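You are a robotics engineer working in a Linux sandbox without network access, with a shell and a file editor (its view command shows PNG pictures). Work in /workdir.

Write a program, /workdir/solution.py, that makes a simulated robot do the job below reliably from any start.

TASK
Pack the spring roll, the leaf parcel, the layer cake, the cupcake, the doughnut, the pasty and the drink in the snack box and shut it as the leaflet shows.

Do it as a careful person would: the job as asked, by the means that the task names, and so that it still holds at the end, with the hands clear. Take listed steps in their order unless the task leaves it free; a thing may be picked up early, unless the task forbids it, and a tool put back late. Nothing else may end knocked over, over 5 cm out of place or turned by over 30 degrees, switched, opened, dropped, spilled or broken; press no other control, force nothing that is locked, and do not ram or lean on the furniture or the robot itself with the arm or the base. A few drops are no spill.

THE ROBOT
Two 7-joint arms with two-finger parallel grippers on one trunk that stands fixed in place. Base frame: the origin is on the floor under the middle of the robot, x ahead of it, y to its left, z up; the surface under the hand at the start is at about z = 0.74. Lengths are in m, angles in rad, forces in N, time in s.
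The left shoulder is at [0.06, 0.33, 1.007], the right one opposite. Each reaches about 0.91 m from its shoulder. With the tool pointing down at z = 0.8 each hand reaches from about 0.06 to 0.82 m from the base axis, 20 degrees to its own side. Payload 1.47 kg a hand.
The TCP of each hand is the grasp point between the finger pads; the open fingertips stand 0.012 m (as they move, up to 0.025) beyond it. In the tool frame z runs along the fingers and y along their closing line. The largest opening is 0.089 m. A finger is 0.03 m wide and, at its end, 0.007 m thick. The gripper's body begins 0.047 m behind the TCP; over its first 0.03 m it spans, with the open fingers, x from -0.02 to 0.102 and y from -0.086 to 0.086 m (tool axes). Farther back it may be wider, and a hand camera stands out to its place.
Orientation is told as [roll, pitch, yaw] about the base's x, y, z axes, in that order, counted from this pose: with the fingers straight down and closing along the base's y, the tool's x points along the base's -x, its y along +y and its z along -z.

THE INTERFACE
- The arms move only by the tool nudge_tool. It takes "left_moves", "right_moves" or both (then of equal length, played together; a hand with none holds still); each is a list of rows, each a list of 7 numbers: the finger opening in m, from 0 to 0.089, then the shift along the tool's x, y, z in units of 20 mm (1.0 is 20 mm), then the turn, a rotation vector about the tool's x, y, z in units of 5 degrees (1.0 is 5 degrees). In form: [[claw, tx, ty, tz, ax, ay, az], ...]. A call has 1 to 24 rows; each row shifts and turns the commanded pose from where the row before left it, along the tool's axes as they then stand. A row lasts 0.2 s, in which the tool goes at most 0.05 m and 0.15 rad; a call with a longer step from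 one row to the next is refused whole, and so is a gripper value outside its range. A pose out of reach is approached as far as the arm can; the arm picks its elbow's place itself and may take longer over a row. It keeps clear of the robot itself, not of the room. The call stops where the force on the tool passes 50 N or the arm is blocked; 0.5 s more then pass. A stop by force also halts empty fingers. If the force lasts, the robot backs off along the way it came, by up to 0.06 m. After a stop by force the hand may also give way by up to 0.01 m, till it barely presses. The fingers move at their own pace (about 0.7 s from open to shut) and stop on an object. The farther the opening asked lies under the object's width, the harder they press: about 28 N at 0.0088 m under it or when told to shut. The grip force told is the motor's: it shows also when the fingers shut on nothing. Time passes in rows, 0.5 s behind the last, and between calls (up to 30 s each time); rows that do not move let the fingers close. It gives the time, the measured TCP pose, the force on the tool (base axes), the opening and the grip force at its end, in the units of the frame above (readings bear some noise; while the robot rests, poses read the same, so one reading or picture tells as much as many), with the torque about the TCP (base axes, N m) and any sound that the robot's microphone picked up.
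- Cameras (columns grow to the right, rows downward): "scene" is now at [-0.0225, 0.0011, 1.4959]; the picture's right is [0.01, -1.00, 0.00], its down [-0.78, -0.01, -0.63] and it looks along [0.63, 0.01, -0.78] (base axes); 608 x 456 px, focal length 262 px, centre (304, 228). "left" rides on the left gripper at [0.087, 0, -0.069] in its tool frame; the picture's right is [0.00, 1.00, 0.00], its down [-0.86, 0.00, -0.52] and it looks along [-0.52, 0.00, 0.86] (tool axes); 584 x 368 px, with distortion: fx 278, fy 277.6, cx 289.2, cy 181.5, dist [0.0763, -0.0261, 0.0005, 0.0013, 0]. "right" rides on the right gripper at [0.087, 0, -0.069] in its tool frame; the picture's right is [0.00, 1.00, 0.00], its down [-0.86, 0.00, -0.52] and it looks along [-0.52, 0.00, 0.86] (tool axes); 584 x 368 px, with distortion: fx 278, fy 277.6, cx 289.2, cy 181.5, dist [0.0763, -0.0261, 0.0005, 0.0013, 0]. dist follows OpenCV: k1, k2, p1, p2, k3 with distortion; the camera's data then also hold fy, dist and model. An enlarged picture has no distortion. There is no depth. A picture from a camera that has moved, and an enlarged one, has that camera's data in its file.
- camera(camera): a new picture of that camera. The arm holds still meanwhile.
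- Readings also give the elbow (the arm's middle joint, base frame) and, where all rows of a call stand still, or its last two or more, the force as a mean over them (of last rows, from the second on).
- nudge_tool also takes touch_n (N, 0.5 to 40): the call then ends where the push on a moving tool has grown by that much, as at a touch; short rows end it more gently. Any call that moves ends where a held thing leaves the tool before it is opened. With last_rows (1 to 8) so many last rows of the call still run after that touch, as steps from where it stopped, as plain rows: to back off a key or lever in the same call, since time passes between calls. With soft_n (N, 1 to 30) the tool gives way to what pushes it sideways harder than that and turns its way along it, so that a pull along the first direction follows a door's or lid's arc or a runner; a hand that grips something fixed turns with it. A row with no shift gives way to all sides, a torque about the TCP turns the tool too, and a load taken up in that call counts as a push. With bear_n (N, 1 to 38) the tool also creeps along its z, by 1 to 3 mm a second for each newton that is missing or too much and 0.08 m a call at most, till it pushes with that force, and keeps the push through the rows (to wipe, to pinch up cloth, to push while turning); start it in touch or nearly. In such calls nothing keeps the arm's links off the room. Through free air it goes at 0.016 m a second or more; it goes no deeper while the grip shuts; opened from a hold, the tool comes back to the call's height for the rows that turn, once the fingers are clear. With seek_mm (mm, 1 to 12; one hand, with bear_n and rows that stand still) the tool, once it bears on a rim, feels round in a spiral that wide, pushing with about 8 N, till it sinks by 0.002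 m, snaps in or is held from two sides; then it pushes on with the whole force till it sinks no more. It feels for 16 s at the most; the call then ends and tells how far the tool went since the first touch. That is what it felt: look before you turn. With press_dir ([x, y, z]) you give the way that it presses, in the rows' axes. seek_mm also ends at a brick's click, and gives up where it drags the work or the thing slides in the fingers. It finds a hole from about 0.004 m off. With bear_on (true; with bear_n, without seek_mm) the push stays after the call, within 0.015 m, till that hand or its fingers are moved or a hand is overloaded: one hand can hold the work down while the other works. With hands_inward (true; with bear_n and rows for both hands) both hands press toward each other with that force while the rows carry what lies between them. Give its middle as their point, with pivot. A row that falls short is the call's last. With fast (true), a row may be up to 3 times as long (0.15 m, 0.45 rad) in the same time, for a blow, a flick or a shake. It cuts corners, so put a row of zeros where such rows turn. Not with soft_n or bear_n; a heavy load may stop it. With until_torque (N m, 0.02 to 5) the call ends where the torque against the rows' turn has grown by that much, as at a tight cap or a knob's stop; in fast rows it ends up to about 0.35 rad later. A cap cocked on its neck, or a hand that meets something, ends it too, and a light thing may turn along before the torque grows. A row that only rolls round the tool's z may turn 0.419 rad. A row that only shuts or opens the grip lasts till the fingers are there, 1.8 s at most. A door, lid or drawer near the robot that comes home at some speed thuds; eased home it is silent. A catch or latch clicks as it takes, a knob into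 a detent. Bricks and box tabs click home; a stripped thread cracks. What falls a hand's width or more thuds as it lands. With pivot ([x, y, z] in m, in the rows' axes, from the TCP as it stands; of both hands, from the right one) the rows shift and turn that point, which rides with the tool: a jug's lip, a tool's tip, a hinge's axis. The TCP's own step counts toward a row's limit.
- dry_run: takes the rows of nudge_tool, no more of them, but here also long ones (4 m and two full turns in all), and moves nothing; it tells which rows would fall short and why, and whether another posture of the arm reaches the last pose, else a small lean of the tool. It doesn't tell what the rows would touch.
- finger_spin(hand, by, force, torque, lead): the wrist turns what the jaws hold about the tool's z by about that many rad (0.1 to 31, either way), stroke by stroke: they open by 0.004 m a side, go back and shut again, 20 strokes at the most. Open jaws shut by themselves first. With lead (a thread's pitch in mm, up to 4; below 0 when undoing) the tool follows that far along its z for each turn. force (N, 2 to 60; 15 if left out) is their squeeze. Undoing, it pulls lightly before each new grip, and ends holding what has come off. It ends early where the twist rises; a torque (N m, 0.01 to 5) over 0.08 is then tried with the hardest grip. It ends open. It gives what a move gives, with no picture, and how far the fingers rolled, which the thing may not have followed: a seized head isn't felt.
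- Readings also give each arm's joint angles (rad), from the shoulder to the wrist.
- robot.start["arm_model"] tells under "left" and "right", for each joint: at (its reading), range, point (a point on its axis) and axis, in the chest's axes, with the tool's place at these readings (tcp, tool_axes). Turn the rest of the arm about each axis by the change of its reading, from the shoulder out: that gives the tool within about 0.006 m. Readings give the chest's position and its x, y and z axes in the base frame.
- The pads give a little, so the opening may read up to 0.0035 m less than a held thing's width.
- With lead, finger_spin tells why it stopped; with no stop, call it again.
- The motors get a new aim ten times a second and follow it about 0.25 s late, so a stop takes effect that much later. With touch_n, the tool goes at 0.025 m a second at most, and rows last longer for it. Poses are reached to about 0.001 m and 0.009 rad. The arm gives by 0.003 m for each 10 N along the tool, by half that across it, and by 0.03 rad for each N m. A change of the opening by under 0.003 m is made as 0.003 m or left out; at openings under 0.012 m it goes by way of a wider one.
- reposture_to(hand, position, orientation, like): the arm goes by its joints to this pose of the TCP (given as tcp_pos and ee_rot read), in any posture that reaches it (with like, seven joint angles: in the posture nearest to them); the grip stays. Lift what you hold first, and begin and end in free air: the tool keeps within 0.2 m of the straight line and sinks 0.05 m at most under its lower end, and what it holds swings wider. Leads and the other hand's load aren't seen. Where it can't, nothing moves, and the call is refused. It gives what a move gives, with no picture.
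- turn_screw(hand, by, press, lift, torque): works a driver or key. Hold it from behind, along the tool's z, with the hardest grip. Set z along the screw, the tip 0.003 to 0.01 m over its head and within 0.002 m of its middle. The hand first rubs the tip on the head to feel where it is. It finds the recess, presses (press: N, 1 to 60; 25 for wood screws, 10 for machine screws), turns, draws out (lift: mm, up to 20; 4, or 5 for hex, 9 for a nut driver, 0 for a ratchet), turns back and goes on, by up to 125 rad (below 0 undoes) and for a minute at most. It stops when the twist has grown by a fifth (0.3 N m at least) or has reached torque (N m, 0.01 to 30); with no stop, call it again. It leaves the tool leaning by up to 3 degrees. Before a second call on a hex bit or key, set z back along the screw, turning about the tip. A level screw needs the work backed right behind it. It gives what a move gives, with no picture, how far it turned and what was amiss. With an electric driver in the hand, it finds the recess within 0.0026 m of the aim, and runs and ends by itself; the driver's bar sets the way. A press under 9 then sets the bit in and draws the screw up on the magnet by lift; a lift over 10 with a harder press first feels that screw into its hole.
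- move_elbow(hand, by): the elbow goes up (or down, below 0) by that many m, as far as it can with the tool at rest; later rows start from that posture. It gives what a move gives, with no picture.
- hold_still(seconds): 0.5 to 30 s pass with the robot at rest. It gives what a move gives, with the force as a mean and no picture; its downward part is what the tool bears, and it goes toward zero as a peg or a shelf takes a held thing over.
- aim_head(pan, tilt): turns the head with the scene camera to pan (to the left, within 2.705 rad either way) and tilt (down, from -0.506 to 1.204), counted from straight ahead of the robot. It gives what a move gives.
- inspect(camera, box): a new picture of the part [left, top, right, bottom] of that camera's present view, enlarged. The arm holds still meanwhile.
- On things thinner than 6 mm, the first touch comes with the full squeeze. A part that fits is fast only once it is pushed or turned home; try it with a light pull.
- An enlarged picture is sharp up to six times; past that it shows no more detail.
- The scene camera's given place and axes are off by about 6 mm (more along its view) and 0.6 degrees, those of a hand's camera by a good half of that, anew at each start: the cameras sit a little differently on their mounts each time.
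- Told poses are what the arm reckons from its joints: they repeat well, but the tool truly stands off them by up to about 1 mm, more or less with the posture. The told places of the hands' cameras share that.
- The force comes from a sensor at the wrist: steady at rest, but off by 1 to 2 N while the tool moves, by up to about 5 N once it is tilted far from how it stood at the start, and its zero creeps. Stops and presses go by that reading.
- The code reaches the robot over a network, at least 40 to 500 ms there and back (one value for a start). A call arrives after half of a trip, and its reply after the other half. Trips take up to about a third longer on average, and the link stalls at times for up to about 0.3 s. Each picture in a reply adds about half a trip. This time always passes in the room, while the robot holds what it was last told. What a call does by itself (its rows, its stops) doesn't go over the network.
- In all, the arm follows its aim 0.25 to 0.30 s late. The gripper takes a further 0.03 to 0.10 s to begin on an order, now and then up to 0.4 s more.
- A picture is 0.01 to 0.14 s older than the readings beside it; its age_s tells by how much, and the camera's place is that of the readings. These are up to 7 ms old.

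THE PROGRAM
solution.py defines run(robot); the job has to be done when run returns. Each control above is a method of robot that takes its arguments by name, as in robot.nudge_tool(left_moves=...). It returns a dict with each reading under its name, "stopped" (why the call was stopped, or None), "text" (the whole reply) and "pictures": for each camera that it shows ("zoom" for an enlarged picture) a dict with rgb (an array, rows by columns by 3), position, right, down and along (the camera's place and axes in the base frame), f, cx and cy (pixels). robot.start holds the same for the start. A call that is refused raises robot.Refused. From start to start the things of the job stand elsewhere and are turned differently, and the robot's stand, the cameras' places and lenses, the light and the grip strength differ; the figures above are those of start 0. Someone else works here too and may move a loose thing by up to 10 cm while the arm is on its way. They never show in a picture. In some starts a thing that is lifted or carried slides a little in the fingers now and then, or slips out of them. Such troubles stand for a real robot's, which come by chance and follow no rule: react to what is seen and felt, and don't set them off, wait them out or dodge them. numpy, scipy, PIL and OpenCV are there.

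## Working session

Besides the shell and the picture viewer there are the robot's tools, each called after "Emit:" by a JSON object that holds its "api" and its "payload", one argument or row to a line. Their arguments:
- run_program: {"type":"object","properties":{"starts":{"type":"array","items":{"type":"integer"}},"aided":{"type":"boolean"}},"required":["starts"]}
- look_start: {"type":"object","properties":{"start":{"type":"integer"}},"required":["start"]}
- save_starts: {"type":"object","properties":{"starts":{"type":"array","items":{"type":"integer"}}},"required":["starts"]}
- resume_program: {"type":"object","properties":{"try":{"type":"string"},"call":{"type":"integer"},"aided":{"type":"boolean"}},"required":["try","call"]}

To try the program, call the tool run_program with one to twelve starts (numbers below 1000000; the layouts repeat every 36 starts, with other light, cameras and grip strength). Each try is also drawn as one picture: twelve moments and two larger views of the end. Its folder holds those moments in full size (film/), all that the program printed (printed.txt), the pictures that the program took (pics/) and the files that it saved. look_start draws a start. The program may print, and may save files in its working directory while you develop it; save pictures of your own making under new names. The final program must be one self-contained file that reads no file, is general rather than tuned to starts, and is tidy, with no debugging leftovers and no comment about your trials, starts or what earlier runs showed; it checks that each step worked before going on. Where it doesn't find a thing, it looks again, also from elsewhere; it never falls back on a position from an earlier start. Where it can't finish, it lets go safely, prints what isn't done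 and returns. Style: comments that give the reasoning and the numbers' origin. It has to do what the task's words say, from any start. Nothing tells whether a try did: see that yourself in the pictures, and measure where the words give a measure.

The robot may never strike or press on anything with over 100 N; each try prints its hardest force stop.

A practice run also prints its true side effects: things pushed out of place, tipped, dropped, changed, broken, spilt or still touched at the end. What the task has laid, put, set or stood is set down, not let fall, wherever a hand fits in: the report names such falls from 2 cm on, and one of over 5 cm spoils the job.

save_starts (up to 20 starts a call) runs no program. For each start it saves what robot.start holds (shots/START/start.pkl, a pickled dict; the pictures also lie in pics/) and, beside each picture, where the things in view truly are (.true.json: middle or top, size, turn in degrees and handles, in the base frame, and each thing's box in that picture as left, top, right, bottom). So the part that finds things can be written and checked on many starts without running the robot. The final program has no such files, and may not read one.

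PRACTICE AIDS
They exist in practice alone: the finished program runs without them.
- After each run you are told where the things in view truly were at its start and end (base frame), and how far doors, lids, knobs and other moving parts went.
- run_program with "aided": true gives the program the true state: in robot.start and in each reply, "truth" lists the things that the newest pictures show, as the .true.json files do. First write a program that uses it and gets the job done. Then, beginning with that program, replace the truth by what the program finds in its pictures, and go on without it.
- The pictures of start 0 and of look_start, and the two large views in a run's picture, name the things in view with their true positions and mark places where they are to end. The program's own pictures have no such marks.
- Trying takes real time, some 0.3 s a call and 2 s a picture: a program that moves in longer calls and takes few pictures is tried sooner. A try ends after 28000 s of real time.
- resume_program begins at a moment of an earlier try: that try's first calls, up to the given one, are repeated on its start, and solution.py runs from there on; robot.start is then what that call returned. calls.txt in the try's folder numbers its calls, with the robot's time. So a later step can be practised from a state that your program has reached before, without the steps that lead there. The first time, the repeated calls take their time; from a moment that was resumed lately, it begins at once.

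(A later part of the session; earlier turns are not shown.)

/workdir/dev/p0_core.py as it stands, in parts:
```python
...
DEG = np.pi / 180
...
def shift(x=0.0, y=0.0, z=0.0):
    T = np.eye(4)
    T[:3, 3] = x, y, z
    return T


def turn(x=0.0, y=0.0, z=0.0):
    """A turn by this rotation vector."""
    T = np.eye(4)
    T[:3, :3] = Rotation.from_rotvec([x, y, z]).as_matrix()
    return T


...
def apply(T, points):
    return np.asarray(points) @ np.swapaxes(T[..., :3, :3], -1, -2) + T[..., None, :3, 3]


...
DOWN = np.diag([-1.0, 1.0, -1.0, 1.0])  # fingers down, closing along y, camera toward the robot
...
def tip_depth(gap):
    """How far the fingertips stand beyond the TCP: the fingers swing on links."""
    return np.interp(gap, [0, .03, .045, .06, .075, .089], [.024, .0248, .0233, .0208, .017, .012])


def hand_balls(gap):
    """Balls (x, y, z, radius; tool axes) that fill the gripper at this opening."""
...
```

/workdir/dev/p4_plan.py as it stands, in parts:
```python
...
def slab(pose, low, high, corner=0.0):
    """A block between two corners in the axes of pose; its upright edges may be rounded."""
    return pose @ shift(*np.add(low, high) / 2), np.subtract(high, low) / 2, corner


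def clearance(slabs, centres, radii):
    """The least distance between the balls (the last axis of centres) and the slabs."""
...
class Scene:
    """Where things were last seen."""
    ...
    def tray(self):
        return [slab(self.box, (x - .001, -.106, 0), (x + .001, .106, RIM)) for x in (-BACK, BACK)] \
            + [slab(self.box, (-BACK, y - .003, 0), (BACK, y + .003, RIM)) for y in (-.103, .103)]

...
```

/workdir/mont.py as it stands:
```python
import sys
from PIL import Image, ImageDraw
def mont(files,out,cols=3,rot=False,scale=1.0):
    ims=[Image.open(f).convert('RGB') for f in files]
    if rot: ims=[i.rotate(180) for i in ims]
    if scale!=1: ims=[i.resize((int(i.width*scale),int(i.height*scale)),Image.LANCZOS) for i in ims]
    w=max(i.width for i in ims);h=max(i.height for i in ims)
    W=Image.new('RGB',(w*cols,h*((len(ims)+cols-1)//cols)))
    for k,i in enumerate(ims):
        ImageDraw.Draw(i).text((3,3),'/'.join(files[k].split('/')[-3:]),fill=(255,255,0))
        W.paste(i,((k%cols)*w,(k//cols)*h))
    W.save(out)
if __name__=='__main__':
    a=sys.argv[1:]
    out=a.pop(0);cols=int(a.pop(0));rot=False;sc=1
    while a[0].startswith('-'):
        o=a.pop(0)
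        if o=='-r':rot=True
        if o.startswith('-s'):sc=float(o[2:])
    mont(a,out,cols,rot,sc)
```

```bash
cd /workdir/dev; cat p5_eyes_aided.py p6_pack.py
```

```text
FINGER_EDGES = outline(*both_sides(  # the open fingertips as the hand's camera sees them, in tool axes
    [(.016, .0514, 0), (.016, .0514, .012), (.016, .0464, .012)], [(.013, .0444, .012), (-.012, .0444, .012)],
    [(-.014, .0444, .009), (-.014, .0444, -.024)]), spacing=.0015)


class Eyes:
    def __init__(self, rig):
        self.rig = rig
        self.mount = {"scene": np.eye(4)}
        pictures = rig.now["pictures"]
        for hand in HANDS:
            view = View(pictures[hand])
            edges = apply(inverse(CAMERA), FINGER_EDGES.reshape(-1, 3)).reshape(-1, 2, 3)
            pose, score = fit_edges([view], edges, view.told, [.012, .012, .012, 0, 0, .001], .002, .0001)
            self.mount[hand] = inverse(pose) @ view.told
        c = TRUTH['snack box']['centre']
        self.scene = Scene(shift(c[0], c[1], TABLE))
        self.log = []
        self.take()

    def take(self):
        for n in FOODS:
            if n in TRUTH:
                t = TRUTH[n]
                self.scene.foods[n] = shift(*t['centre'][:2], TABLE) @ turn(z=t['yaw'] * DEG)
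        t = TRUTH['snack box']
        self.scene.box = shift(*t['centre'][:2], TABLE) @ turn(z=wrap(t['yaw'] * DEG + np.pi / 2, np.pi))

    def look(self, camera, tag=''):
        reply = self.rig.call("camera", camera=camera)
        self.take()
        self.log.append(dict(tag=tag, camera=camera, mount=self.mount[camera], truth=dict(TRUTH), seen=[t['name'] for t in reply['truth']],
                             gap=dict(self.rig.gap), now={k: v for k, v in self.rig.now.items() if k not in ('pictures', 'truth', 'arm_model')}))
        pickle.dump(self.log, open('log.pkl', 'wb'))
        return View(reply["pictures"][camera], self.mount[camera])

    def find_leaflet(self, view):
        pose, score = fit_edges([view], LEAFLET_EDGES, self.scene.bench @ shift(.19, -.33), [.09, .11, 0, 0, 0, .22], .012)
        print('leaflet', (inverse(self.scene.bench) @ pose)[:2, 3].round(3), round(heading(pose) / DEG, 1), round(score, 2))
        self.scene.leaflet = pose


# ---------------------------------------------------------------- the job

class Hands:
    """Moves that the packing and the shutting share."""

    def __init__(self, rig, eyes):
        self.rig, self.eyes, self.scene, self.plan = rig, eyes, eyes.scene, Planner(rig)

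    def go(self, hand, ways, balls, slabs, costs=0.0, load=np.zeros((0, 4))):
        """Takes the hand to the first pose of the cheapest of the ways that it can follow; gives its number."""
        postures, strain = self.plan.postures(hand, ways, balls, slabs)
        costs = costs + strain + .1 * np.abs(postures - self.rig.joints(hand)).max(1)
        moving = np.r_[hand_balls(self.rig.gap[hand]), load]
        for best in np.argsort(costs)[:4]:
            if np.isfinite(costs[best]) and self.plan.travel(hand, postures[best], ways[best, 0], moving, slabs):
                return best
        return None

    def look_at(self, hand, point, far, yaws=range(0, 360, 30), tag=''):
        """A picture of the point from about so far off, with the box not in between; None if there's no such place."""
        choices = np.array(list(product(yaws, (0, -20, 15), (1, .8, 1.2))))
        poses = np.array([shift(*point) @ turn(z=yaw * DEG) @ turn(y=pitch * DEG) @ DOWN
                          @ shift(*-CAMERA[:3, 3] - share * far * CAMERA[:3, 2]) for yaw, pitch, share in choices])
        sight = point + np.linspace(.1, 1, 60)[:, None] * ((poses @ CAMERA)[:, None, :3, 3] - point)
        costs = np.where(clearance(self.scene.lid() + self.scene.tray(), sight, 0) > .008, 0, np.inf)
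        costs += np.abs(choices[:, 1]) / 100 + np.abs(choices[:, 2] - 1)
        wide = hand_balls(self.rig.gap[hand]) + [0, 0, 0, .025]
        if self.go(hand, poses[:, None], wide, self.scene.slabs(), costs) is not None:
            return self.eyes.look(hand, tag)

    def make_way(self, hand):
        """Draws the other hand back to its own side, over the table's near edge."""
        other = HANDS[hand == "left"]
        x, y, _ = self.rig.pose(other)[:3, 3]
        if x < .36 and SIDE[other] * y > .31:
            return
        poses = np.array([shift(.33, SIDE[other] * y, 1.02) @ turn(z=yaw * DEG) @ DOWN
                          for y in (.36, .32) for yaw in range(0, 360, 45)])
        if self.go(other, poses[:, None], hand_balls(self.rig.gap[other]), self.scene.slabs()) is None:
            raise Stuck(f"the {other} arm finds no way back")

    def slide_box(self, place):
        """Pinches the top of a side wall (these are double, and stiff lengthwise) and slides the box to place."""
        holds = [(hand, side, shift(-.025, side * .103, RIM - .02) @ turn(y=pitch * DEG) @ DOWN @ shift(z=-tip_depth(0)))
                 for hand in HANDS for side in (1, -1) for pitch in (0, -10)]

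        def way(hold):
            return np.array([[shift(z=.07) @ self.scene.box @ hold] + [blend(self.scene.box, place, s) @ hold for s in (0, .5, 1)]])

        slabs, balls = self.scene.room() + self.scene.food_slabs(), hand_balls(.035)
        costs = [self.plan.postures(hand, way(hold), balls, slabs)[1][0] + .3 * (side != SIDE[hand]) for hand, side, hold in holds]
        hand, _, hold = holds[np.argmin(costs)]
        self.make_way(hand)
        self.rig.fingers(**{hand: .035})
        postures, cost = self.plan.postures(hand, way(hold), balls, slabs)
        if not (np.isfinite(cost[0]) and self.plan.travel(hand, postures[0], way(hold)[0, 0], balls, self.scene.slabs())):
            raise Stuck("no hand gets to the box's side")
        self.eyes.look(hand, 'box')
        self.rig.glide(hand, *way(hold)[0, :2], step=.02)
        self.rig.fingers(**{hand: 0})
        print('  wall', self.rig.now[hand + '_width'], self.rig.now[hand + '_finger_force'])
        self.rig.glide(hand, place @ hold, step=.01)
        self.rig.fingers(**{hand: .035})
        moved = self.scene.with_box(self.rig.aim[hand] @ inverse(hold))
        self.scene.box, self.scene.foods = moved.box, moved.foods
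        self.rig.glide(hand, shift(z=.07) @ self.rig.aim[hand])
        self.eyes.look(hand, 'box')
        print('  box off', (inverse(place) @ self.scene.box)[:2, 3].round(3), round(heading(inverse(place) @ self.scene.box) / DEG, 1))


Grip = namedtuple("Grip", "pose yaw width cost")


def grips(food):
    """Ways to hold a food: the tool's pose in its axes, the width between the fingers, and how ill it suits."""
    if food.length == food.width:
        choices = [(yaw, 0, 0, food.width) for yaw in range(0, 360, 15)]
    else:  # across it, in its middle or a little short of that, or with a sideways lean; else by its ends
        choices = [(yaw, roll, short, food.width) for yaw in (0, 180)
                   for roll, short in ((0, 0), (0, .009), (-10, 0), (10, 0), (-18, 0), (18, 0))]
        choices += [(yaw, 0, 0, food.length) for yaw in (90, 270)]
    for (yaw, roll, short, width), pitch in product(choices, (0, -10, 10, -20, 20, -30, 30, -40, 40, -52, 52)):
        T = turn(z=yaw * DEG) @ shift(-short) @ turn(y=pitch * DEG) @ turn(x=roll * DEG) @ DOWN
        # The pads' middle line goes through the food's middle, and their lowest corner is at the height of tips.
        tips = (.003 if roll else food.tips) + .016 * abs(np.sin(pitch * DEG)) + (width / 2 + .012) * abs(T[2, 1])
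        pads = (tips + food.height) / 2
        T[:3, 3] += [0, 0, pads] + T[:3, 2] * ((tips - pads) / T[2, 2] - tip_depth(width))
        yield Grip(T, yaw * DEG, width,
                   abs(pitch) / 50 + (abs(pitch) > 45) + (roll / 12) ** 2 + 10 * short + 2 * (width > food.width))


SLACK = .022    # the fingers' opening beyond the food's width on the way down
LOOSE = .008    # and on letting go
HOVER = .095    # how high over its place a food travels: the rim and a finger's width


def holding(grip):
    """The hand both as it holds and as it lets go."""
    return np.r_[hand_balls(grip.width), hand_balls(min(grip.width + LOOSE, .089))]


class Packer(Hands):
    def survey(self):
        at = lambda *p: apply(self.scene.bench, [p])[0]
        self.eyes.find_leaflet(self.look_at("right", at(.17, -.27, .03), .45, yaws=(0, 20, -20), tag='survey'))
        self.look_at("left", at(.12, .18, 0), .4, tag='survey')
        self.eyes.look("scene", 'survey')
        for point in ((.2, .06), (.2, -.1), (-.15, -.22), (-.15, .22), (.25, .3), (-.2, 0)):
            if len(self.scene.foods) == len(FOODS):
                break
            hand = "left" if point[1] >= 0 else "right"
            self.look_at(hand, at(*point, 0), .33, tag='survey')

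    # -- choosing

    @staticmethod
    def pick_way(tool):
        return [tool @ shift(z=-.08), tool @ shift(z=-.04), tool, shift(z=.04) @ tool]

    @staticmethod
    def put_way(tool):
        return [shift(z=HOVER) @ tool, shift(z=HOVER / 2) @ tool, tool]

    def spot(self, scene, name, grip):
        """The food's pose where it is set down in the box, with the camera toward the robot."""
        return scene.box @ shift(*FOODS[name].spots[0], FLOOR) @ turn(z=-grip.yaw)

    def choose_grip(self, scene, name, among=None):
        """All (cost, hand, grip, whether it can go straight into the box), the best first."""
        slabs, found = scene.slabs(name), []
        options = among or list(product(HANDS, grips(FOODS[name])))
        for hand, width in {(hand, grip.width) for hand, grip in options}:
            some = [grip for h, grip in options if (h, grip.width) == (hand, width)]
            ways = np.array([self.pick_way(scene.foods[name] @ grip.pose) for grip in some])
            costs = self.plan.postures(hand, ways, hand_balls(min(width + SLACK, .089)), slabs)[1]
            some = [(cost + grip.cost, grip) for cost, grip in zip(costs, some) if np.isfinite(cost)]
            if some:
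                ways = np.array([self.put_way(self.spot(scene, name, grip) @ grip.pose) for _, grip in some])
                costs = self.plan.postures(hand, ways, holding(some[0][1]), slabs)[1]
                for (cost, grip), put in zip(some, costs):
                    straight = np.isfinite(put) and grip.cost < .3
                    found.append((cost + 1.2 * (not straight), hand, grip, straight))
        return sorted(found, key=lambda option: option[0])

    def make_room(self, name, worst):
        """Where the lid keeps the hand off a food, the box is slid aside, if that costs less than worst."""
        scene = self.scene
        boxless = scene.with_box(shift(z=-1) @ scene.box)
        among = [(hand, grip) for _, hand, grip, _ in self.choose_grip(boxless, name)[:40]]
        loose = [other for other in scene.foods if scene.in_box(other) is None]
        places = []
        for du, dv in product(np.arange(0, -.21, -.04), np.arange(-.12, .13, .04)):
            place = scene.bench @ shift(du, dv)
            swept = [slab(blend(scene.box, place, s), (-BACK, -.106, 0), (BACK, .106, RIM)) for s in np.linspace(0, 1, 9)]
            balls = {other: food_balls(FOODS[other], scene.foods[other]) for other in loose}
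            now = {other: clearance(swept[:1], b[:, :3], b[:, 3]) for other, b in balls.items()}
            blocking = [other for other, b in balls.items() if clearance(swept[1:], b[:, :3], b[:, 3]) < min(.012, now[other])]
            wings = apply(place, [(BACK, -.16, z) for z in (RIM + .06, RIM + .12)])
            if place[0, 3] > .39 and name not in blocking and clearance(scene.room(), wings, 0) > .02:
                places.append((.7 + 4 * np.linalg.norm((place - scene.box)[:2, 3]) + 1.2 * len(blocking), place, swept, blocking))
        best = None
        for cost, place, swept, blocking in sorted(places, key=lambda p: p[0]):
            if among and cost + .7 < worst:
                options = self.choose_grip(scene.with_box(place), name, among)
                if options and cost + options[0][0] < worst and all(self.choose_grip(scene, other) for other in blocking):
                    worst, best = cost + options[0][0], (place, swept, blocking)
        return best

    # -- doing

    def hold(self, hand, name, width):
        """Closes gently."""
        gap = width - FOODS[name].squeeze
        for _ in range(4):
            for opening in np.arange(gap, width + .0032, .0032)[::-1]:
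                self.rig.fingers(**{hand: opening})
            forces = [self.rig.now[hand + '_finger_force']]
            while len(forces) < 4 and not (forces[0] > .9):
                forces.append(self.rig.call('hold_still', seconds=.5)[hand + '_finger_force'])
            print('   gap %.1f w %.1f' % (gap * 1000, self.rig.now[hand + '_width'] * 1000), forces, end=';')
            if np.mean(forces) > .55:
                return True
            gap -= .0009
        return False

    def pick(self, name, hand, grip):
        rig, scene = self.rig, self.scene
        self.make_way(hand)
        gap = min(grip.width + SLACK, .089)
        rig.fingers(**{hand: gap})
        way = self.pick_way(scene.foods[name] @ grip.pose)
        postures, cost = self.plan.postures(hand, np.array([way]), hand_balls(gap), scene.slabs(name))
        if not self.plan.travel(hand, postures[0], way[0], hand_balls(gap), scene.slabs()):
            raise Stuck('no route to ' + name)
        before = scene.foods[name]
        self.eyes.look(hand, 'pre ' + name)
        if np.linalg.norm((scene.foods[name] - before)[:2, 3]) > .01:
            print('  moved')
            return False
        way = self.pick_way(scene.foods[name] @ grip.pose)
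        rig.glide(hand, way[0], way[2], step=.02)
        self.eyes.look(hand, 'at ' + name)
        if np.linalg.norm((scene.foods[name] - before)[:2, 3]) > .012:
            print('  moved late')
        elif self.hold(hand, name, grip.width):
            rig.glide(hand, way[3], step=.015)
            self.eyes.look(hand, 'held ' + name)
            return True
        rig.fingers(**{hand: gap})
        rig.glide(hand, way[0])
        return False

    def put(self, name, hand, grip, places, costs=0.0, keep_free=()):
        rig, scene = self.rig, self.scene
        load = food_balls(FOODS[name], inverse(grip.pose))
        gap = min(grip.width + LOOSE, .089)
        ways = np.array([self.put_way(place @ grip.pose) for place in places])
        best = self.go(hand, ways, holding(grip), scene.slabs(name), costs, load)
        if best is None:
            raise Stuck('nowhere to put ' + name)
        self.eyes.look(hand, 'over ' + name)
        inhand(rig, hand, name, grip)
        tool = ways[best, -1]
        rig.glide(hand, shift(z=.012) @ tool, step=.02)
        rig.glide(hand, shift(z=-.002) @ tool, step=.003, touch_n=2)
        rig.fingers(**{hand: gap})
        scene.foods[name] = places[best]
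        rig.glide(hand, ways[best, 0])
        self.eyes.look(hand, 'put ' + name)

    def set_aside(self, name, hand, grip, keep_free=()):
        """Sets the food down on the open table, where an upright hand can take it."""
        scene = self.scene
        spots = np.array([shift(x, y, TABLE) for x in np.arange(.32, .63, .05) for y in np.arange(-.35, .36, .05)])
        slabs = scene.slabs(name)[1:] + list(keep_free)
        room = clearance(slabs, spots[:, None, :3, 3] + [[0, 0, .03], [0, 0, .12]], np.array([.04, .07]))
        room[(inverse(scene.bench) @ spots)[:, 0, 3] < -.29] = 0  # the table's edge
        room[np.abs((inverse(scene.box) @ spots)[:, :2, 3]).max(1) < .11] = 0
        costs = np.linalg.norm(spots[:, :2, 3] - [.42, .1 * SIDE[hand]], axis=1) * 3 + .02 / np.clip(room, 1e-4, .06)
        some = np.argsort(costs)[:10]
        turns = [turn(z=yaw * DEG) for yaw in range(0, 360, 30)]
        self.put(name, hand, grip, [spots[i] @ T for i in some for T in turns], np.repeat(costs[some], len(turns)))

    def push(self, name, goal):
        """Pushes a food over the box's floor to goal (box axes)."""
        rig, scene, food = self.rig, self.scene, FOODS[name]
        start = scene.in_box(name)[:2, 3]
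        way = np.subtract(goal, start)
        yaw, gap = 0, .013
        if food.length == food.width:  # between the edges of two fingers, which keep it on course
            yaw, gap = np.arctan2(way[1], way[0]) / 3, .028
            behind = (np.sqrt(food.width ** 2 - gap ** 2) / 2 + .016) * np.array([np.cos(yaw), np.sin(yaw)])
        elif way[0] > abs(way[1]):  # at its end, with the fingers' edges
            way[1], behind = 0, np.array([food.length / 2 + .016, 0])
        else:  # at its side, with a finger's back
            way[0], behind = 0, np.array([0, np.sign(way[1]) * (food.width / 2 + gap / 2 + .0115)])
        ahead = behind / np.linalg.norm(behind)

        def tool(moved, pitch):
            x, y = start + moved - behind
            roll = np.interp(y, [-.076, -.043, -.025, .025, .043, .076], [-22, -12, 0, 0, 12, 22])  # off the side walls
            return scene.box @ shift(x, y, .012) @ turn(z=yaw) @ turn(y=pitch * DEG) @ turn(x=roll * DEG) \
                @ DOWN @ shift(z=-tip_depth(gap))

        pitches = [(0, 0), (0, -7), (-7, -7), (0, -12), (-12, -12)]  # at the start and at the end, off the lid
        ways = [[shift(z=HOVER) @ tool(.004 * ahead, first), tool(-.005 * ahead, first), tool(way, last)] for first, last in pitches]
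        costs = -np.sum(pitches, axis=1) / 100
        goal = start + way
        ways, slabs = np.array(ways), scene.slabs(name)
        totals = {hand: self.plan.postures(hand, ways, hand_balls(gap), slabs)[1] + costs + .5 * (np.linalg.norm((rig.pose(hand) - ways[0, 0])[:3, 3]) > .15) for hand in HANDS}
        hand = min(totals, key=lambda h: totals[h].min())
        if not np.isfinite(totals[hand].min()):
            print('  no push', sorted(clearance(slabs, apply(ways, hand_balls(gap)[:, :3]), hand_balls(gap)[:, 3]).round(3).tolist(), key=min)[-1])
            return False
        self.make_way(hand)
        best = self.go(hand, ways, hand_balls(gap), slabs, np.array(costs))
        rig.fingers(**{hand: gap})
        rig.glide(hand, ways[best, 1], step=.02)
        rig.glide(hand, ways[best, 2], step=.007)
        back = blend(ways[best, 2], ways[best, 1], .005 / np.linalg.norm((ways[best, 2] - ways[best, 1])[:3, 3]))
        scene.foods[name] = scene.box @ shift(*goal - start) @ scene.in_box(name)
        rig.glide(hand, back, shift(z=HOVER) @ back)
        self.eyes.look(hand, 'pushed ' + name)
        self.tell(name, 'pushed(%d) to %s' % (best, np.round(goal, 3)))
        return True

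    def tell(self, name, tag):
        P = inverse(self.scene.box) @ self.scene.foods[name]
        B = inverse(self.scene.bench) @ self.scene.box
        print('  ', tag, P[:2, 3].round(3), round(heading(P) / DEG), 'tilt', TRUTH.get(name, {}).get('tilt'), 'box', B[:2, 3].round(3), round(heading(B) / DEG, 1), 't', round(self.rig.now['t']))

    def pack(self, name):
        scene = self.scene
        for _ in range(8):
            if scene.in_box(name) is not None:
                self.tell(name, 'set')
                for goal in FOODS[name].spots[1:]:
                    self.push(name, goal)
                return
            options = self.choose_grip(scene, name)
            room = self.make_room(name, options[0][0] if options else 9) if not options or options[0][0] > 2.8 else None
            if room:
                place, swept, blocking = room
                print(name, 'room', (inverse(scene.bench) @ place)[:2, 3].round(2), blocking)
                if blocking:
                    _, hand, grip, _ = self.choose_grip(scene, blocking[0])[0]
                    if self.pick(blocking[0], hand, grip):
                        self.set_aside(blocking[0], hand, grip, swept)
                else:
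                    self.slide_box(place)
                continue
            if not options:
                raise Stuck(f"no hand gets at the {name}")
            cost, hand, grip, straight = options[0]
            print(name, hand, '%.1f %.1f' % (cost, grip.cost), straight)
            if self.pick(name, hand, grip):
                if straight:
                    self.put(name, hand, grip, [self.spot(scene, name, grip)])
                else:
                    self.set_aside(name, hand, grip)
        raise Stuck(name)
```

```bash
cd /workdir/dev; cat dbg.py geo.py e7.py e6.py fake.py all.sh mk.sh util.py
```

```text
import pickle
AM={'left': {'at': [1.38963, -0.52674, -0.99065, 2.23559, -0.45867, 1.25, -2.51851], 'range': [[-3.05433, 3.05433], [-2.02458, 2.05949], [-3.05433, 3.05433], [-0.05236, 3.15905], [-3.05433, 3.05433], [-1.65806, 3.10669], [-3.05433, 3.05433]], 'point': [[0.06, 0.33, 0.0], [0.06, 0.33, 0.0], [0.0335, 0.4749, 0.2533], [0.0811, 0.4583, 0.2678], [0.383, 0.2839, 0.2253], [0.383, 0.2839, 0.2253], [0.4446, 0.2396, 0.1282]], 'axis': [[0.0, 0.0, -1.0], [0.9836, 0.1802, 0.0], [0.0906, -0.4944, -0.8645], [0.4088, 0.81, -0.4204], [-0.7706, 0.5532, 0.3165], [0.5831, 0.8124, -0.0004], [0.0012, -0.0004, 1.0]], 'slides': [False, False, False, False, False, False, False], 'tcp': [0.4444, 0.2397, -0.0216], 'tool_axes': [[-1.0, -0.0006, 0.0012], [-0.0006, 1.0, 0.0004], [-0.0012, 0.0004, -1.0]]}, 'right': {'at': [1.49802, -0.4016, -0.89448, 2.03104, -0.31643, 1.37706, -2.43578], 'range': [[-3.05433, 3.05433], [-2.02458, 2.05949], [-3.05433, 3.05433], [-0.05236, 3.15905], [-3.05433, 3.05433], [-1.65806, 3.10669], [-3.05433, 3.05433]], 'point': [[0.06, -0.33, 0.0], [0.06, -0.33, 0.0], [0.0517, -0.4442, 0.2697], [0.0947, -0.4171, 0.2825], [0.3768, -0.2081, 0.29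], [0.3768, -0.2081, 0.29], [0.4349, -0.1586, 0.1932]], 'axis': [[0.0, 0.0, 1.0], [-0.9974, 0.0727, 0.0], [-0.0284, -0.3899, 0.9204], [-0.5721, 0.7614, 0.3049], [0.747, 0.6372, -0.1895], [-0.6491, 0.7607, -0.0007], [0.0028, 0.0015, -1.0]], 'slides': [False, False, False, False, False, False, False], 'tcp': [0.4353, -0.1583, 0.0434], 'tool_axes': [[-1.0, -0.0005, -0.0028], [-0.0005, 1.0, 0.0015], [0.0028, 0.0015, -1.0]]}}
TRUTH={}
_call=Rig.call
def _dbg_call(self,name,**a):
    try: r=_call(self,name,**a)
    except self.robot.Refused as e:
        print('   !! refused',name,str(e)[:200]); raise
    for t in r.get('truth') or []: TRUTH[t['name']]=t
    for l in r['text'].split('\n'):
        if any(k in l for k in('leant','stopped','sound','heard','short','reach')) and 'as much as was asked' not in l: print('   !! t=%.0f'%r.get('t',-1),l[:l.find(';')][:110])
    return r
Rig.call=_dbg_call
_init=Rig.__init__
def _dbg_init(self,robot):
    if 'arm_model' not in robot.start: robot.start['arm_model']=AM
    for t in robot.start.get('truth') or []: TRUTH[t['name']]=t
    _init(self,robot)
Rig.__init__=_dbg_init
def angs(rig,tag,cams=('scene',)):
    for k in list(TRUTH):
        if 'now' in TRUTH[k]: del TRUTH[k]
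    for c in cams: rig.call('camera',camera=c)
    g=lambda n:TRUTH.get('snack box '+n,{}).get('now')
    b=TRUTH.get('snack box',{})
    f=TRUTH.get('snack box tuck flap')
    if f: tag+=' [lid %.1f]'%np.degrees(np.arccos(min(1,(f['pivot'][2]-.811)/.145)))
    print(tag,'lid',g('lid'),'flap',g('tuck flap'),'LW',g('left lid wing'),'RW',g('right lid wing'),'box',b.get('centre'),b.get('yaw'),b.get('tilt'),'F',rig.now['left_force'],rig.now['right_force'])

def inhand(rig,hand,name,grip):
    t=TRUTH.get(name)
    if not t: return
    d=((inverse(rig.aim[hand]) @ np.r_[t['centre'], 1])[:3] - (inverse(grip.pose) @ [0, 0, FOODS[name].height / 2, 1])[:3])
    if np.abs(d).max()>.002 or t['tilt']>2: print('  in hand', d.round(4), t['tilt'], rig.now[hand + '_finger_force'])

def lid_frame(box,lid): return box@shift(.074,0,.071)@turn(y=-lid)
def wing_frame(box,lid,fold,side): return lid_frame(box,lid)@shift(y=side*.0975)@turn(z=side*fold)
def flap_frame(box,lid,fold): return lid_frame(box,lid)@shift(z=.145)@turn(y=-fold)
def wing_grip(box,lid,fold,side,back=0,lean=12*DEG,s=.047,t=.133):
    return wing_frame(box,lid,fold,side)@shift(0,side*s,t)@turn(x=-side*lean)@turn(z=side*90*DEG)@DOWN@shift(z=-back)
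def vee(box,lid,fold,side,d=.04,gap=.047,up=0,v=.0):
    tip=(flap_frame(box,lid,fold)@shift(.001+up,side*v,d))[:3,3]
    T=lid_frame(box,lid)@turn(y=36*DEG)@turn(z=-side*90*DEG)@DOWN
    T[:3,3]=tip
    return T@shift(0,gap/2*side,-tip_depth(gap))
def best_posture(rig,h,way):
    a=rig.arm[h]; best=None
    for sw in(-.6,-.3,0,.3,.6):
        q,ok=a.solve(way[0][None],sw); q=q0=q[0]; good=ok[0]; mx=0
        for T in way:
            q2,ok=a.follow(q,T); mx=max(mx,np.abs(q2-q).max()); q=q2; good&=ok&a.sound(q)
            mx=max(mx,.15+3*(.24-SIDE[h]*apply(a.links(q)[3],[a.point[3]])[0,1]))
        if good and (best is None or mx<best[0]): best=mx,q0
    return best[1]
def side_view(rig,h,box):
    T=box@shift(-.03,SIDE[h]*.24,.2)@turn(x=-SIDE[h]*35*DEG)@turn(z=SIDE[h]*-90*DEG)@DOWN
    rig.swing(h,best_posture(rig,h,[T]),T)
def fork(box,lid,side,back=0,gap=.08):
    T=np.eye(4); T[:3,:3]=np.transpose([[0,0,1],np.cross([0,-side,0],[0,0,1]),[0,-side,0]])
    return lid_frame(box,lid)@shift(-.0625+gap/2,side*(.087+tip_depth(gap)+back),.103)@T

def run(robot):
    rig=Rig(robot); eyes=Eyes(rig); P=Packer(rig,eyes)
    P.survey()
    pickle.dump((P.scene.box,P.scene.leaflet,P.scene.foods),open('scene.pkl','wb'))
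    try:
        for n in FOODS: P.pack(n)
    except Stuck as e: print('STUCK',e)
    for h in HANDS: P.make_way(h)

def run(robot):
    rig=Rig(robot); box=shift(.555,-.04,TABLE); L=40; rig.gap={'left':0,'right':0}; S=47
    rig.fingers(left=.03); rig.glide('left',wing_grip(box,L*DEG,92*DEG,1,.04),shift(0,.1,.02)@wing_grip(box,L*DEG,92*DEG,1,.04))
    way=[fork(box,S*DEG,1,b) for b in(.07,.035,0)]
    rig.swing('left',best_posture(rig,'left',way),way[0]); rig.fingers(left=.08); print(rig.joints('left'))
    rig.glide('left',way[-1]); angs(rig,'fork',('scene','left'))
    rig.fingers(right=.03); angs(rig,'right open',('left',))
    rig.glide('right',wing_grip(box,L*DEG,92*DEG,-1,.04),shift(0,-.05,.08)@wing_grip(box,L*DEG,92*DEG,-1,.04))
    d=.05; g=.059; L=S
    way=[vee(box,L*DEG,0,-1,d,g,up=.06)]+[vee(box,L*DEG,f*DEG,-1,d,g) for f in range(0,109,6)]+[vee(box,l*DEG,108*DEG,-1,d,g) for l in np.arange(L,76,3)]
    rig.swing('right',best_posture(rig,'right',way),way[0]); rig.fingers(right=g)
    rig.call('hold_still',seconds=1); angs(rig,'above',('left',))
    rig.glide('right',vee(box,L*DEG,0,-1,d,g,up=.005),step=.01); rig.call('hold_still',seconds=1); angs(rig,'touch',('left',))
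    for a,b in((0,15),(15,30),(30,50),(50,70),(70,90),(90,108)):
        rig.play({'right':[(vee(box,L*DEG,f*DEG,-1,d,g),g) for f in np.linspace(a,b,5)]}); rig.call('hold_still',seconds=1); angs(rig,'flap %d'%b,('left',))
    rig.glide('left',fork(box,S*DEG,1,.07)); angs(rig,'fork out',('left','scene'))
    for a,b in((L,52),(52,58),(58,66),(66,70)):
        rig.play({'right':[(vee(box,l*DEG,108*DEG,-1,d,g),g) for l in np.linspace(a,b,6)]}); rig.call('hold_still',seconds=1); angs(rig,'lid %d'%b,('left',))
    rig.glide('right',rig.aim['right']@shift(z=-.06)); angs(rig,'free',('scene','left'))
from util import *
import io,contextlib
for f in ('p1_rig','p4_plan','dbg','p6_pack'): exec(open('/workdir/dev/'+f+'.py').read())
class Fake:
    class Refused(Exception): pass
    def __init__(s,n):
        s.start=pickle.load(open(f'/workdir/shots/{n}/start.pkl','rb')); st=s.start; s.t=0; s.calls=0
        s.arm={h:Arm(st['arm_model'][h],np.array(st['chest position']),SIDE[h]) for h in HANDS}
        s.q={h:np.array(st[h+'_joint angles']) for h in HANDS}; s.gap={h:.089 for h in HANDS}; s.aim={h:s.arm[h].tool(s.q[h]) for h in HANDS}
        st.update(s.reply())
    def reply(s,text=''):
        s.calls+=1; r=dict(stopped=None,text=text,t=s.t)
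        for h in HANDS:
            T=s.arm[h].tool(s.q[h]); r.update({h+'_tcp_pos':T[:3,3],h+'_ee_rot':Rotation.from_matrix((T@DOWN)[:3,:3]).as_euler('xyz'),h+'_joint angles':s.q[h],h+'_width':s.gap[h],h+'_finger_force':2.,h+'_force':[0,0,0]})
        return r
    def nudge_tool(s,left_moves=None,right_moves=None,**k):
        text=''
        for h,rows in(('left',left_moves),('right',right_moves)):
            for r in rows or ():
                s.aim[h]=s.aim[h]@shift(*np.array(r[1:4])*.02)@turn(*np.array(r[4:])*5*DEG); s.gap[h]=r[0]
                s.q[h],ok=s.arm[h].follow(s.q[h],s.aim[h],6); s.t+=.2
                if not ok or (np.minimum(s.q[h]-s.arm[h].low,s.arm[h].high-s.q[h])<0).any(): text='out of reach'
        s.t+=1; return s.reply(text)
    def reposture_to(s,hand,position,orientation,like):
        s.q[hand]=np.array(like); s.aim[hand]=s.arm[hand].tool(s.q[hand]); s.t+=3; return s.reply()
    def hold_still(s,seconds): return s.reply()
class FakeEyes:
    def __init__(s,scene): s.scene=scene
    def look(s,*a): pass
    def find_leaflet(s,v): pass
def layout(n,seed=0):
    rng=np.random.default_rng(n+100*seed); th=truth_of(n); b=th['snack box']['centre']; sc=Scene(shift(b[0],b[1],TABLE))
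    LF=pickle.load(open('/workdir/dev/leaflets.pkl','rb')); sc.leaflet=sc.box@LF[n]
    for nme in FOODS:
        if nme in th: sc.foods[nme]=shift(*th[nme]['centre'][:2],TABLE)@turn(z=th[nme]['yaw']*DEG)
    for nme,f in FOODS.items():
        while nme not in sc.foods:
            P=sc.box@shift(rng.uniform(.11,.28),rng.uniform(-.18,.14))@turn(z=rng.uniform(0,6.3)); B=food_balls(f,P)
            if clearance(sc.slabs()[1:],B[:,:3],B[:,3])>.022 and np.hypot(P[0,3]-.06,abs(P[1,3])-.33)<.85: sc.foods[nme]=P
    return sc
def trial(n,seed=0,show=False):
    R=Fake(n); rig=Rig(R); sc=layout(n,seed); P=Packer(rig,FakeEyes(sc)); out=io.StringIO(); t0=time.time(); res='ok'
    pos={k:(inverse(sc.box)@v)[:2,3].round(2).tolist() for k,v in sc.foods.items()}
    with contextlib.redirect_stdout(out):
        try:
            for name in FOODS: P.pack(name)
        except Stuck as e: res='STUCK %s %s'%(e,pos[name])
    o=out.getvalue()
    if show: print(pos); print(o)
    print(n,res,'t %.0f calls %d cpu %.0f'%(R.t,R.calls,time.time()-t0),'room',o.count(' room '),'staged',o.count('False'),'nopush',o.count('no push'),'!!',o.count('!!'),flush=True)
    return P
if __name__=='__main__':
    a=sys.argv[1:]; 
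    for n in eval(a[0]): trial(n,int(a[1]) if len(a)>1 else 0,len(a)>2)
#!/bin/bash
cd /workdir/dev; (python3 fake.py "range(0,36,2)" $1 > /tmp/a.txt 2>&1 &  python3 fake.py "range(1,36,2)" $1 > /tmp/b.txt 2>&1; wait); sort -n /tmp/a.txt /tmp/b.txt > /tmp/c.txt; grep -v " ok .*nopush 0 !! 0" /tmp/c.txt | cut -c1-150; awk '/ ok /{n++;t+=$4;r+=$10;s+=$12;c+=$8}END{print n" ok; mean t",t/n,"cpu",c/n,"room",r/n,"staged",s/n}' /tmp/c.txt
#!/bin/bash
cd /workdir/dev; cat p0_core.py p1_rig.py p2_see.py p3_things.py p4_plan.py dbg.py "$@" > ../solution.py; python3 -m pyflakes ../solution.py 2>/dev/null | head; python3 -c "import ast;ast.parse(open('/workdir/solution.py').read())"
import json,pickle,sys,time,glob,os
from PIL import Image
exec(open('/workdir/dev/p0_core.py').read()); exec(open('/workdir/dev/p2_see.py').read()); exec(open('/workdir/dev/p3_things.py').read())
np.set_printoptions(precision=4,suppress=True,linewidth=170)
def loadpic(f):
    p=json.load(open(f[:-4]+'.json')); p['rgb']=np.array(Image.open(f).convert('RGB')); return p
def truth_of(s):
    th={}
    for c in ['scene','left','right']:
        for t in json.load(open(f'/workdir/shots/{s}/pics/000_{c}.true.json'))['things']: th[t['name']]=t
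    return th
def draw(im,view,pieces,pose,col,z=1):
    e=view.project(apply(pose,pieces.reshape(-1,3))).reshape(-1,2,2)
    for a,b in e:
        if np.abs(np.r_[a,b]).max()<3000: cv2.line(im,tuple((((a+.5)*z-.5)*16).astype(int)),tuple(((((a+b)/2+.5)*z-.5)*16).astype(int)),col,1,cv2.LINE_AA,4)
def sheet(ims,cols,out='/workdir/pics/a.png'):
    h=max(i.shape[0] for i in ims); w=max(i.shape[1] for i in ims); S=np.zeros((h*((len(ims)+cols-1)//cols),w*cols,3),np.uint8)
    for k,i in enumerate(ims): S[k//cols*h:k//cols*h+i.shape[0],k%cols*w:k%cols*w+i.shape[1]]=i
    Image.fromarray(S).save(out)
```

```bash
cd /workdir; ls runs; ls runs/021_start13 runs/021_start13/film; python3 mont.py pics/a.png 3 -s1 start0/pics/000_scene.png start0/pics/000_left.png start0/pics/000_right.png
```

```text
003_start0
004_start0
005_start0
006_start0
007_start0
008_start0
009_start13
010_start3
011_start13
012_start13
013_start13
014_start13
015_start13
016_start0
016_start1
017_start13
018_start13
019_start13
020_start13
021_start1
021_start13
022_start1
023_start1
runs/021_start13:
calls.txt
film
film.png
log.pkl
pics
printed.txt
scene.pkl
solution.py

runs/021_start13/film:
00_0s.png
01_17s.png
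02_43s.png
03_61s.png
04_78s.png
05_95s.png
06_121s.png
07_144s.png
08_170s.png
09_206s.png
10_256s.png
11_289s.png
```

View /workdir/pics/a.png

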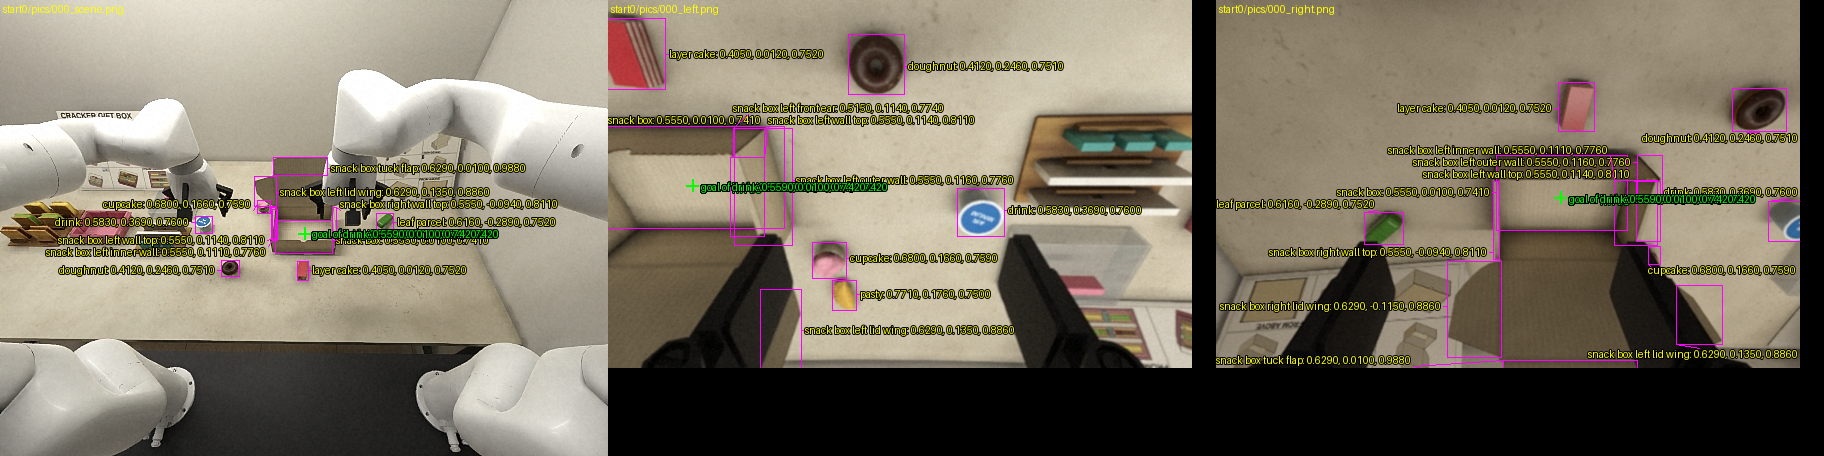

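```bash
cd /workdir/dev; python3 fake.py "[13]" 0 1; cat > t8.py <<'E'
from util import *
exec(open('/workdir/dev/p4_plan.py').read())
sc=Scene(np.eye(4))
names=['front','back','R','L']
gap=.013
for y in(-.076,-.072,-.068):
  for roll in (-18,-22,-26,-30):
    for x in (-.046,-.041,-.017):
        T=shift(x,y,.012)@turn(x=roll*DEG)@DOWN@shift(z=-tip_depth(gap)); B=hand_balls(gap); P=apply(T,B[:,:3])
        out=[]
        for n,s in zip(names+['floor'],sc.tray()+[slab(np.eye(4),(-1,-1,-1),(1,1,.002))]):
            c=[clearance([s],P[i:i+1],B[i:i+1,3]) for i in range(len(B))]; i=np.argmin(c); out.append('%s %.4f %s'%(n,c[i],B[i].round(3)) if c[i]<.004 else '')
        print(y,roll,x,*out)
E
python3 t8.py
```

```text
{'spring roll': [-0.18, -0.14], 'leaf parcel': [-0.22, -0.26], 'layer cake': [0.01, -0.2], 'cupcake': [0.05, 0.17], 'doughnut': [0.15, 0.16], 'pasty': [-0.05, 0.21], 'drink': [0.19, 0.33]}
spring roll right 0.7 0.0 True
   gap 28.5 w 28.5 [2.0];   set [-0.017  0.018] 0 tilt None box [0. 0.] 0.0 t 27
   pushed(0) to [-0.017  0.075] [-0.017  0.075] 0 tilt None box [0. 0.] 0.0 t 38
leaf parcel right 0.9 0.1 True
   gap 29.1 w 29.1 [2.0];   set [ 0.01 -0.02] -180 tilt None box [0. 0.] 0.0 t 59
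   pushed(2) to [ 0.01  -0.076] [ 0.01  -0.076] -180 tilt None box [0. 0.] 0.0 t 69
  no push [0.039, 0.001, 0.007]
layer cake right 0.9 0.1 True
   gap 28.5 w 28.5 [2.0];   set [-0.034 -0.02 ] 0 tilt None box [0. 0.] 0.0 t 99
   pushed(1) to [-0.034 -0.076] [-0.034 -0.076] 0 tilt None box [0. 0.] 0.0 t 110
cupcake left 2.5 0.6 False
   gap 43.0 w 43.0 [2.0];cupcake left 0.7 0.0 True
   gap 43.0 w 43.0 [2.0];   set [ 0.    -0.013] 120 tilt None box [0. 0.] 0.0 t 158
   pushed(1) to [ 0.046 -0.031] [ 0.046 -0.031] 120 tilt None box [0. 0.] 0.0 t 169
doughnut left 1.1 0.2 True
   gap 49.5 w 49.5 [2.0];   set [-0.003  0.009] -15 tilt None box [0. 0.] 0.0 t 203
   pushed(1) to [0.043 0.026] [0.043 0.026] -15 tilt None box [0. 0.] 0.0 t 214
pasty left 0.9 0.0 True
   gap 30.6 w 30.6 [2.0];   set [-0.026  0.019] -180 tilt None box [0. 0.] 0.0 t 240
drink left 0.4 0.0 True
   gap 52.0 w 52.0 [2.0];   set [-0.027 -0.029] -15 tilt None box [0. 0.] 0.0 t 272

13 ok t 272 calls 135 cpu 7 room 0 staged 1 nopush 1 !! 0
-0.076 -18 -0.046     
-0.076 -18 -0.041     
-0.076 -18 -0.017     
-0.076 -22 -0.046 front 0.0014 [ 0.009  0.031 -0.068  0.022]    
-0.076 -22 -0.041     
-0.076 -22 -0.017     
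-0.076 -26 -0.046 front -0.0012 [ 0.009  0.031 -0.068  0.022]    
-0.076 -26 -0.041 front 0.0032 [ 0.009  0.031 -0.068  0.022]    
-0.076 -26 -0.017     
-0.076 -30 -0.046 front -0.0032 [ 0.009  0.031 -0.068  0.022]    
-0.076 -30 -0.041 front 0.0016 [ 0.009  0.031 -0.068  0.022]    
-0.076 -30 -0.017     
-0.072 -18 -0.046     
-0.072 -18 -0.041     
-0.072 -18 -0.017     
-0.072 -22 -0.046 front 0.0014 [ 0.009  0.031 -0.068  0.022]    
-0.072 -22 -0.041     
-0.072 -22 -0.017     
-0.072 -26 -0.046 front -0.0012 [ 0.009  0.031 -0.068  0.022]    
-0.072 -26 -0.041 front 0.0032 [ 0.009  0.031 -0.068  0.022]    
-0.072 -26 -0.017     
-0.072 -30 -0.046 front -0.0032 [ 0.009  0.031 -0.068  0.022]    
-0.072 -30 -0.041 front 0.0016 [ 0.009  0.031 -0.068  0.022]    
-0.072 -30 -0.017     
-0.068 -18 -0.046     
-0.068 -18 -0.041     
-0.068 -18 -0.017     
-0.068 -22 -0.046 front 0.0014 [ 0.009  0.031 -0.068  0.022]    
-0.068 -22 -0.041     
-0.068 -22 -0.017     
-0.068 -26 -0.046 front -0.0012 [ 0.009  0.031 -0.068  0.022]    
-0.068 -26 -0.041 front 0.0032 [ 0.009  0.031 -0.068  0.022]    
-0.068 -26 -0.017     
-0.068 -30 -0.046 front -0.0032 [ 0.009  0.031 -0.068  0.022]    
-0.068 -30 -0.041 front 0.0016 [ 0.009  0.031 -0.068  0.022]    
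-0.068 -30 -0.017     
```

View /workdir/runs/021_start13/film.png

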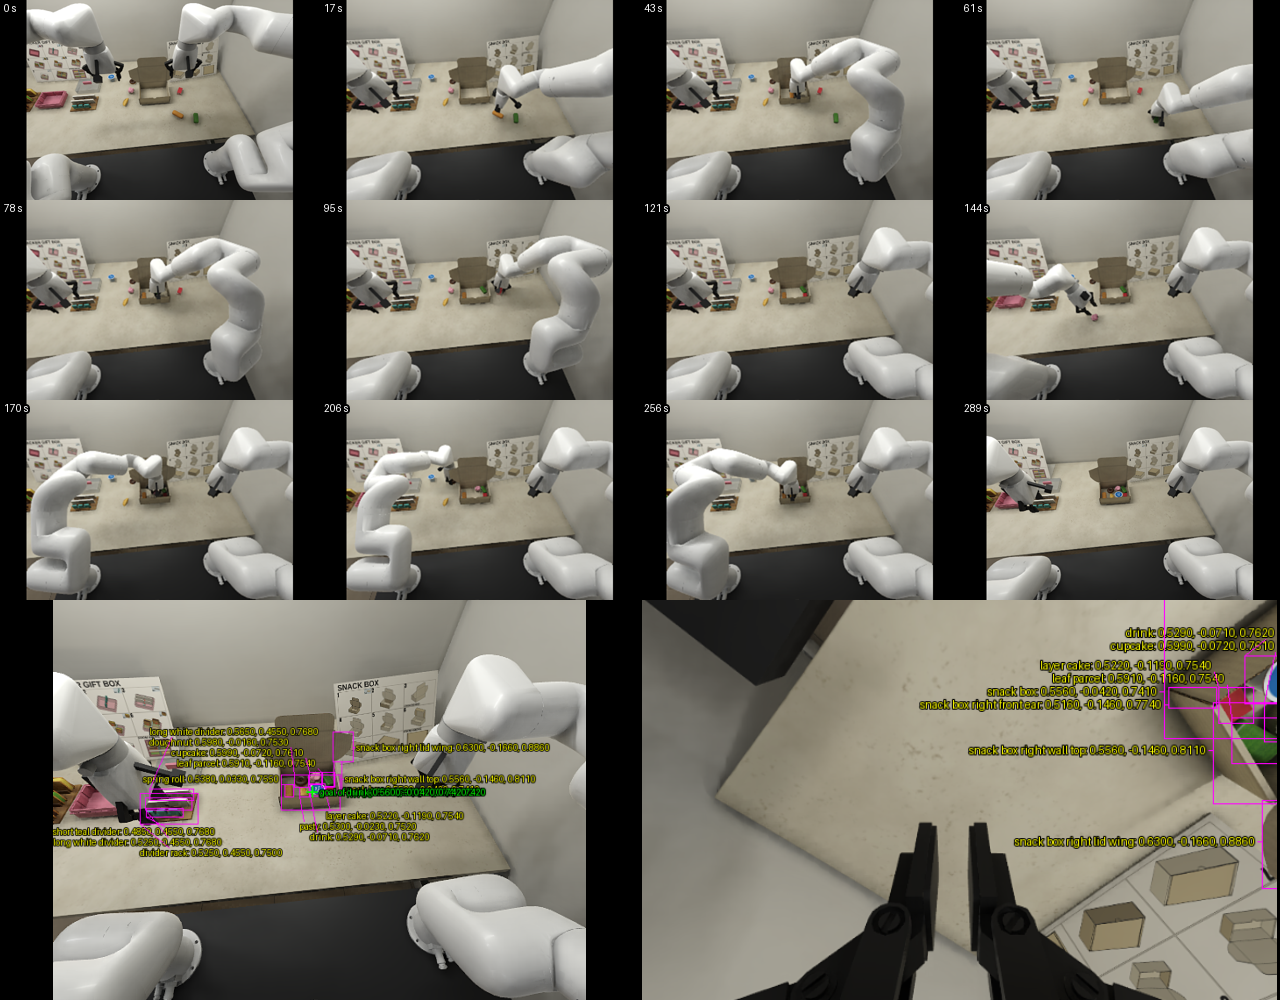

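```bash
cd /workdir/dev; sed -i 's/\[-22, -12, 0, 0, 12, 22\]/[-18, -12, 0, 0, 12, 18]/' p6_pack.py; python3 fake.py "[13]" 0 ; ./mk.sh p5_eyes_aided.py p6_pack.py e7.py
```

```text
13 ok t 282 calls 140 cpu 7 room 0 staged 1 nopush 0 !! 0
```

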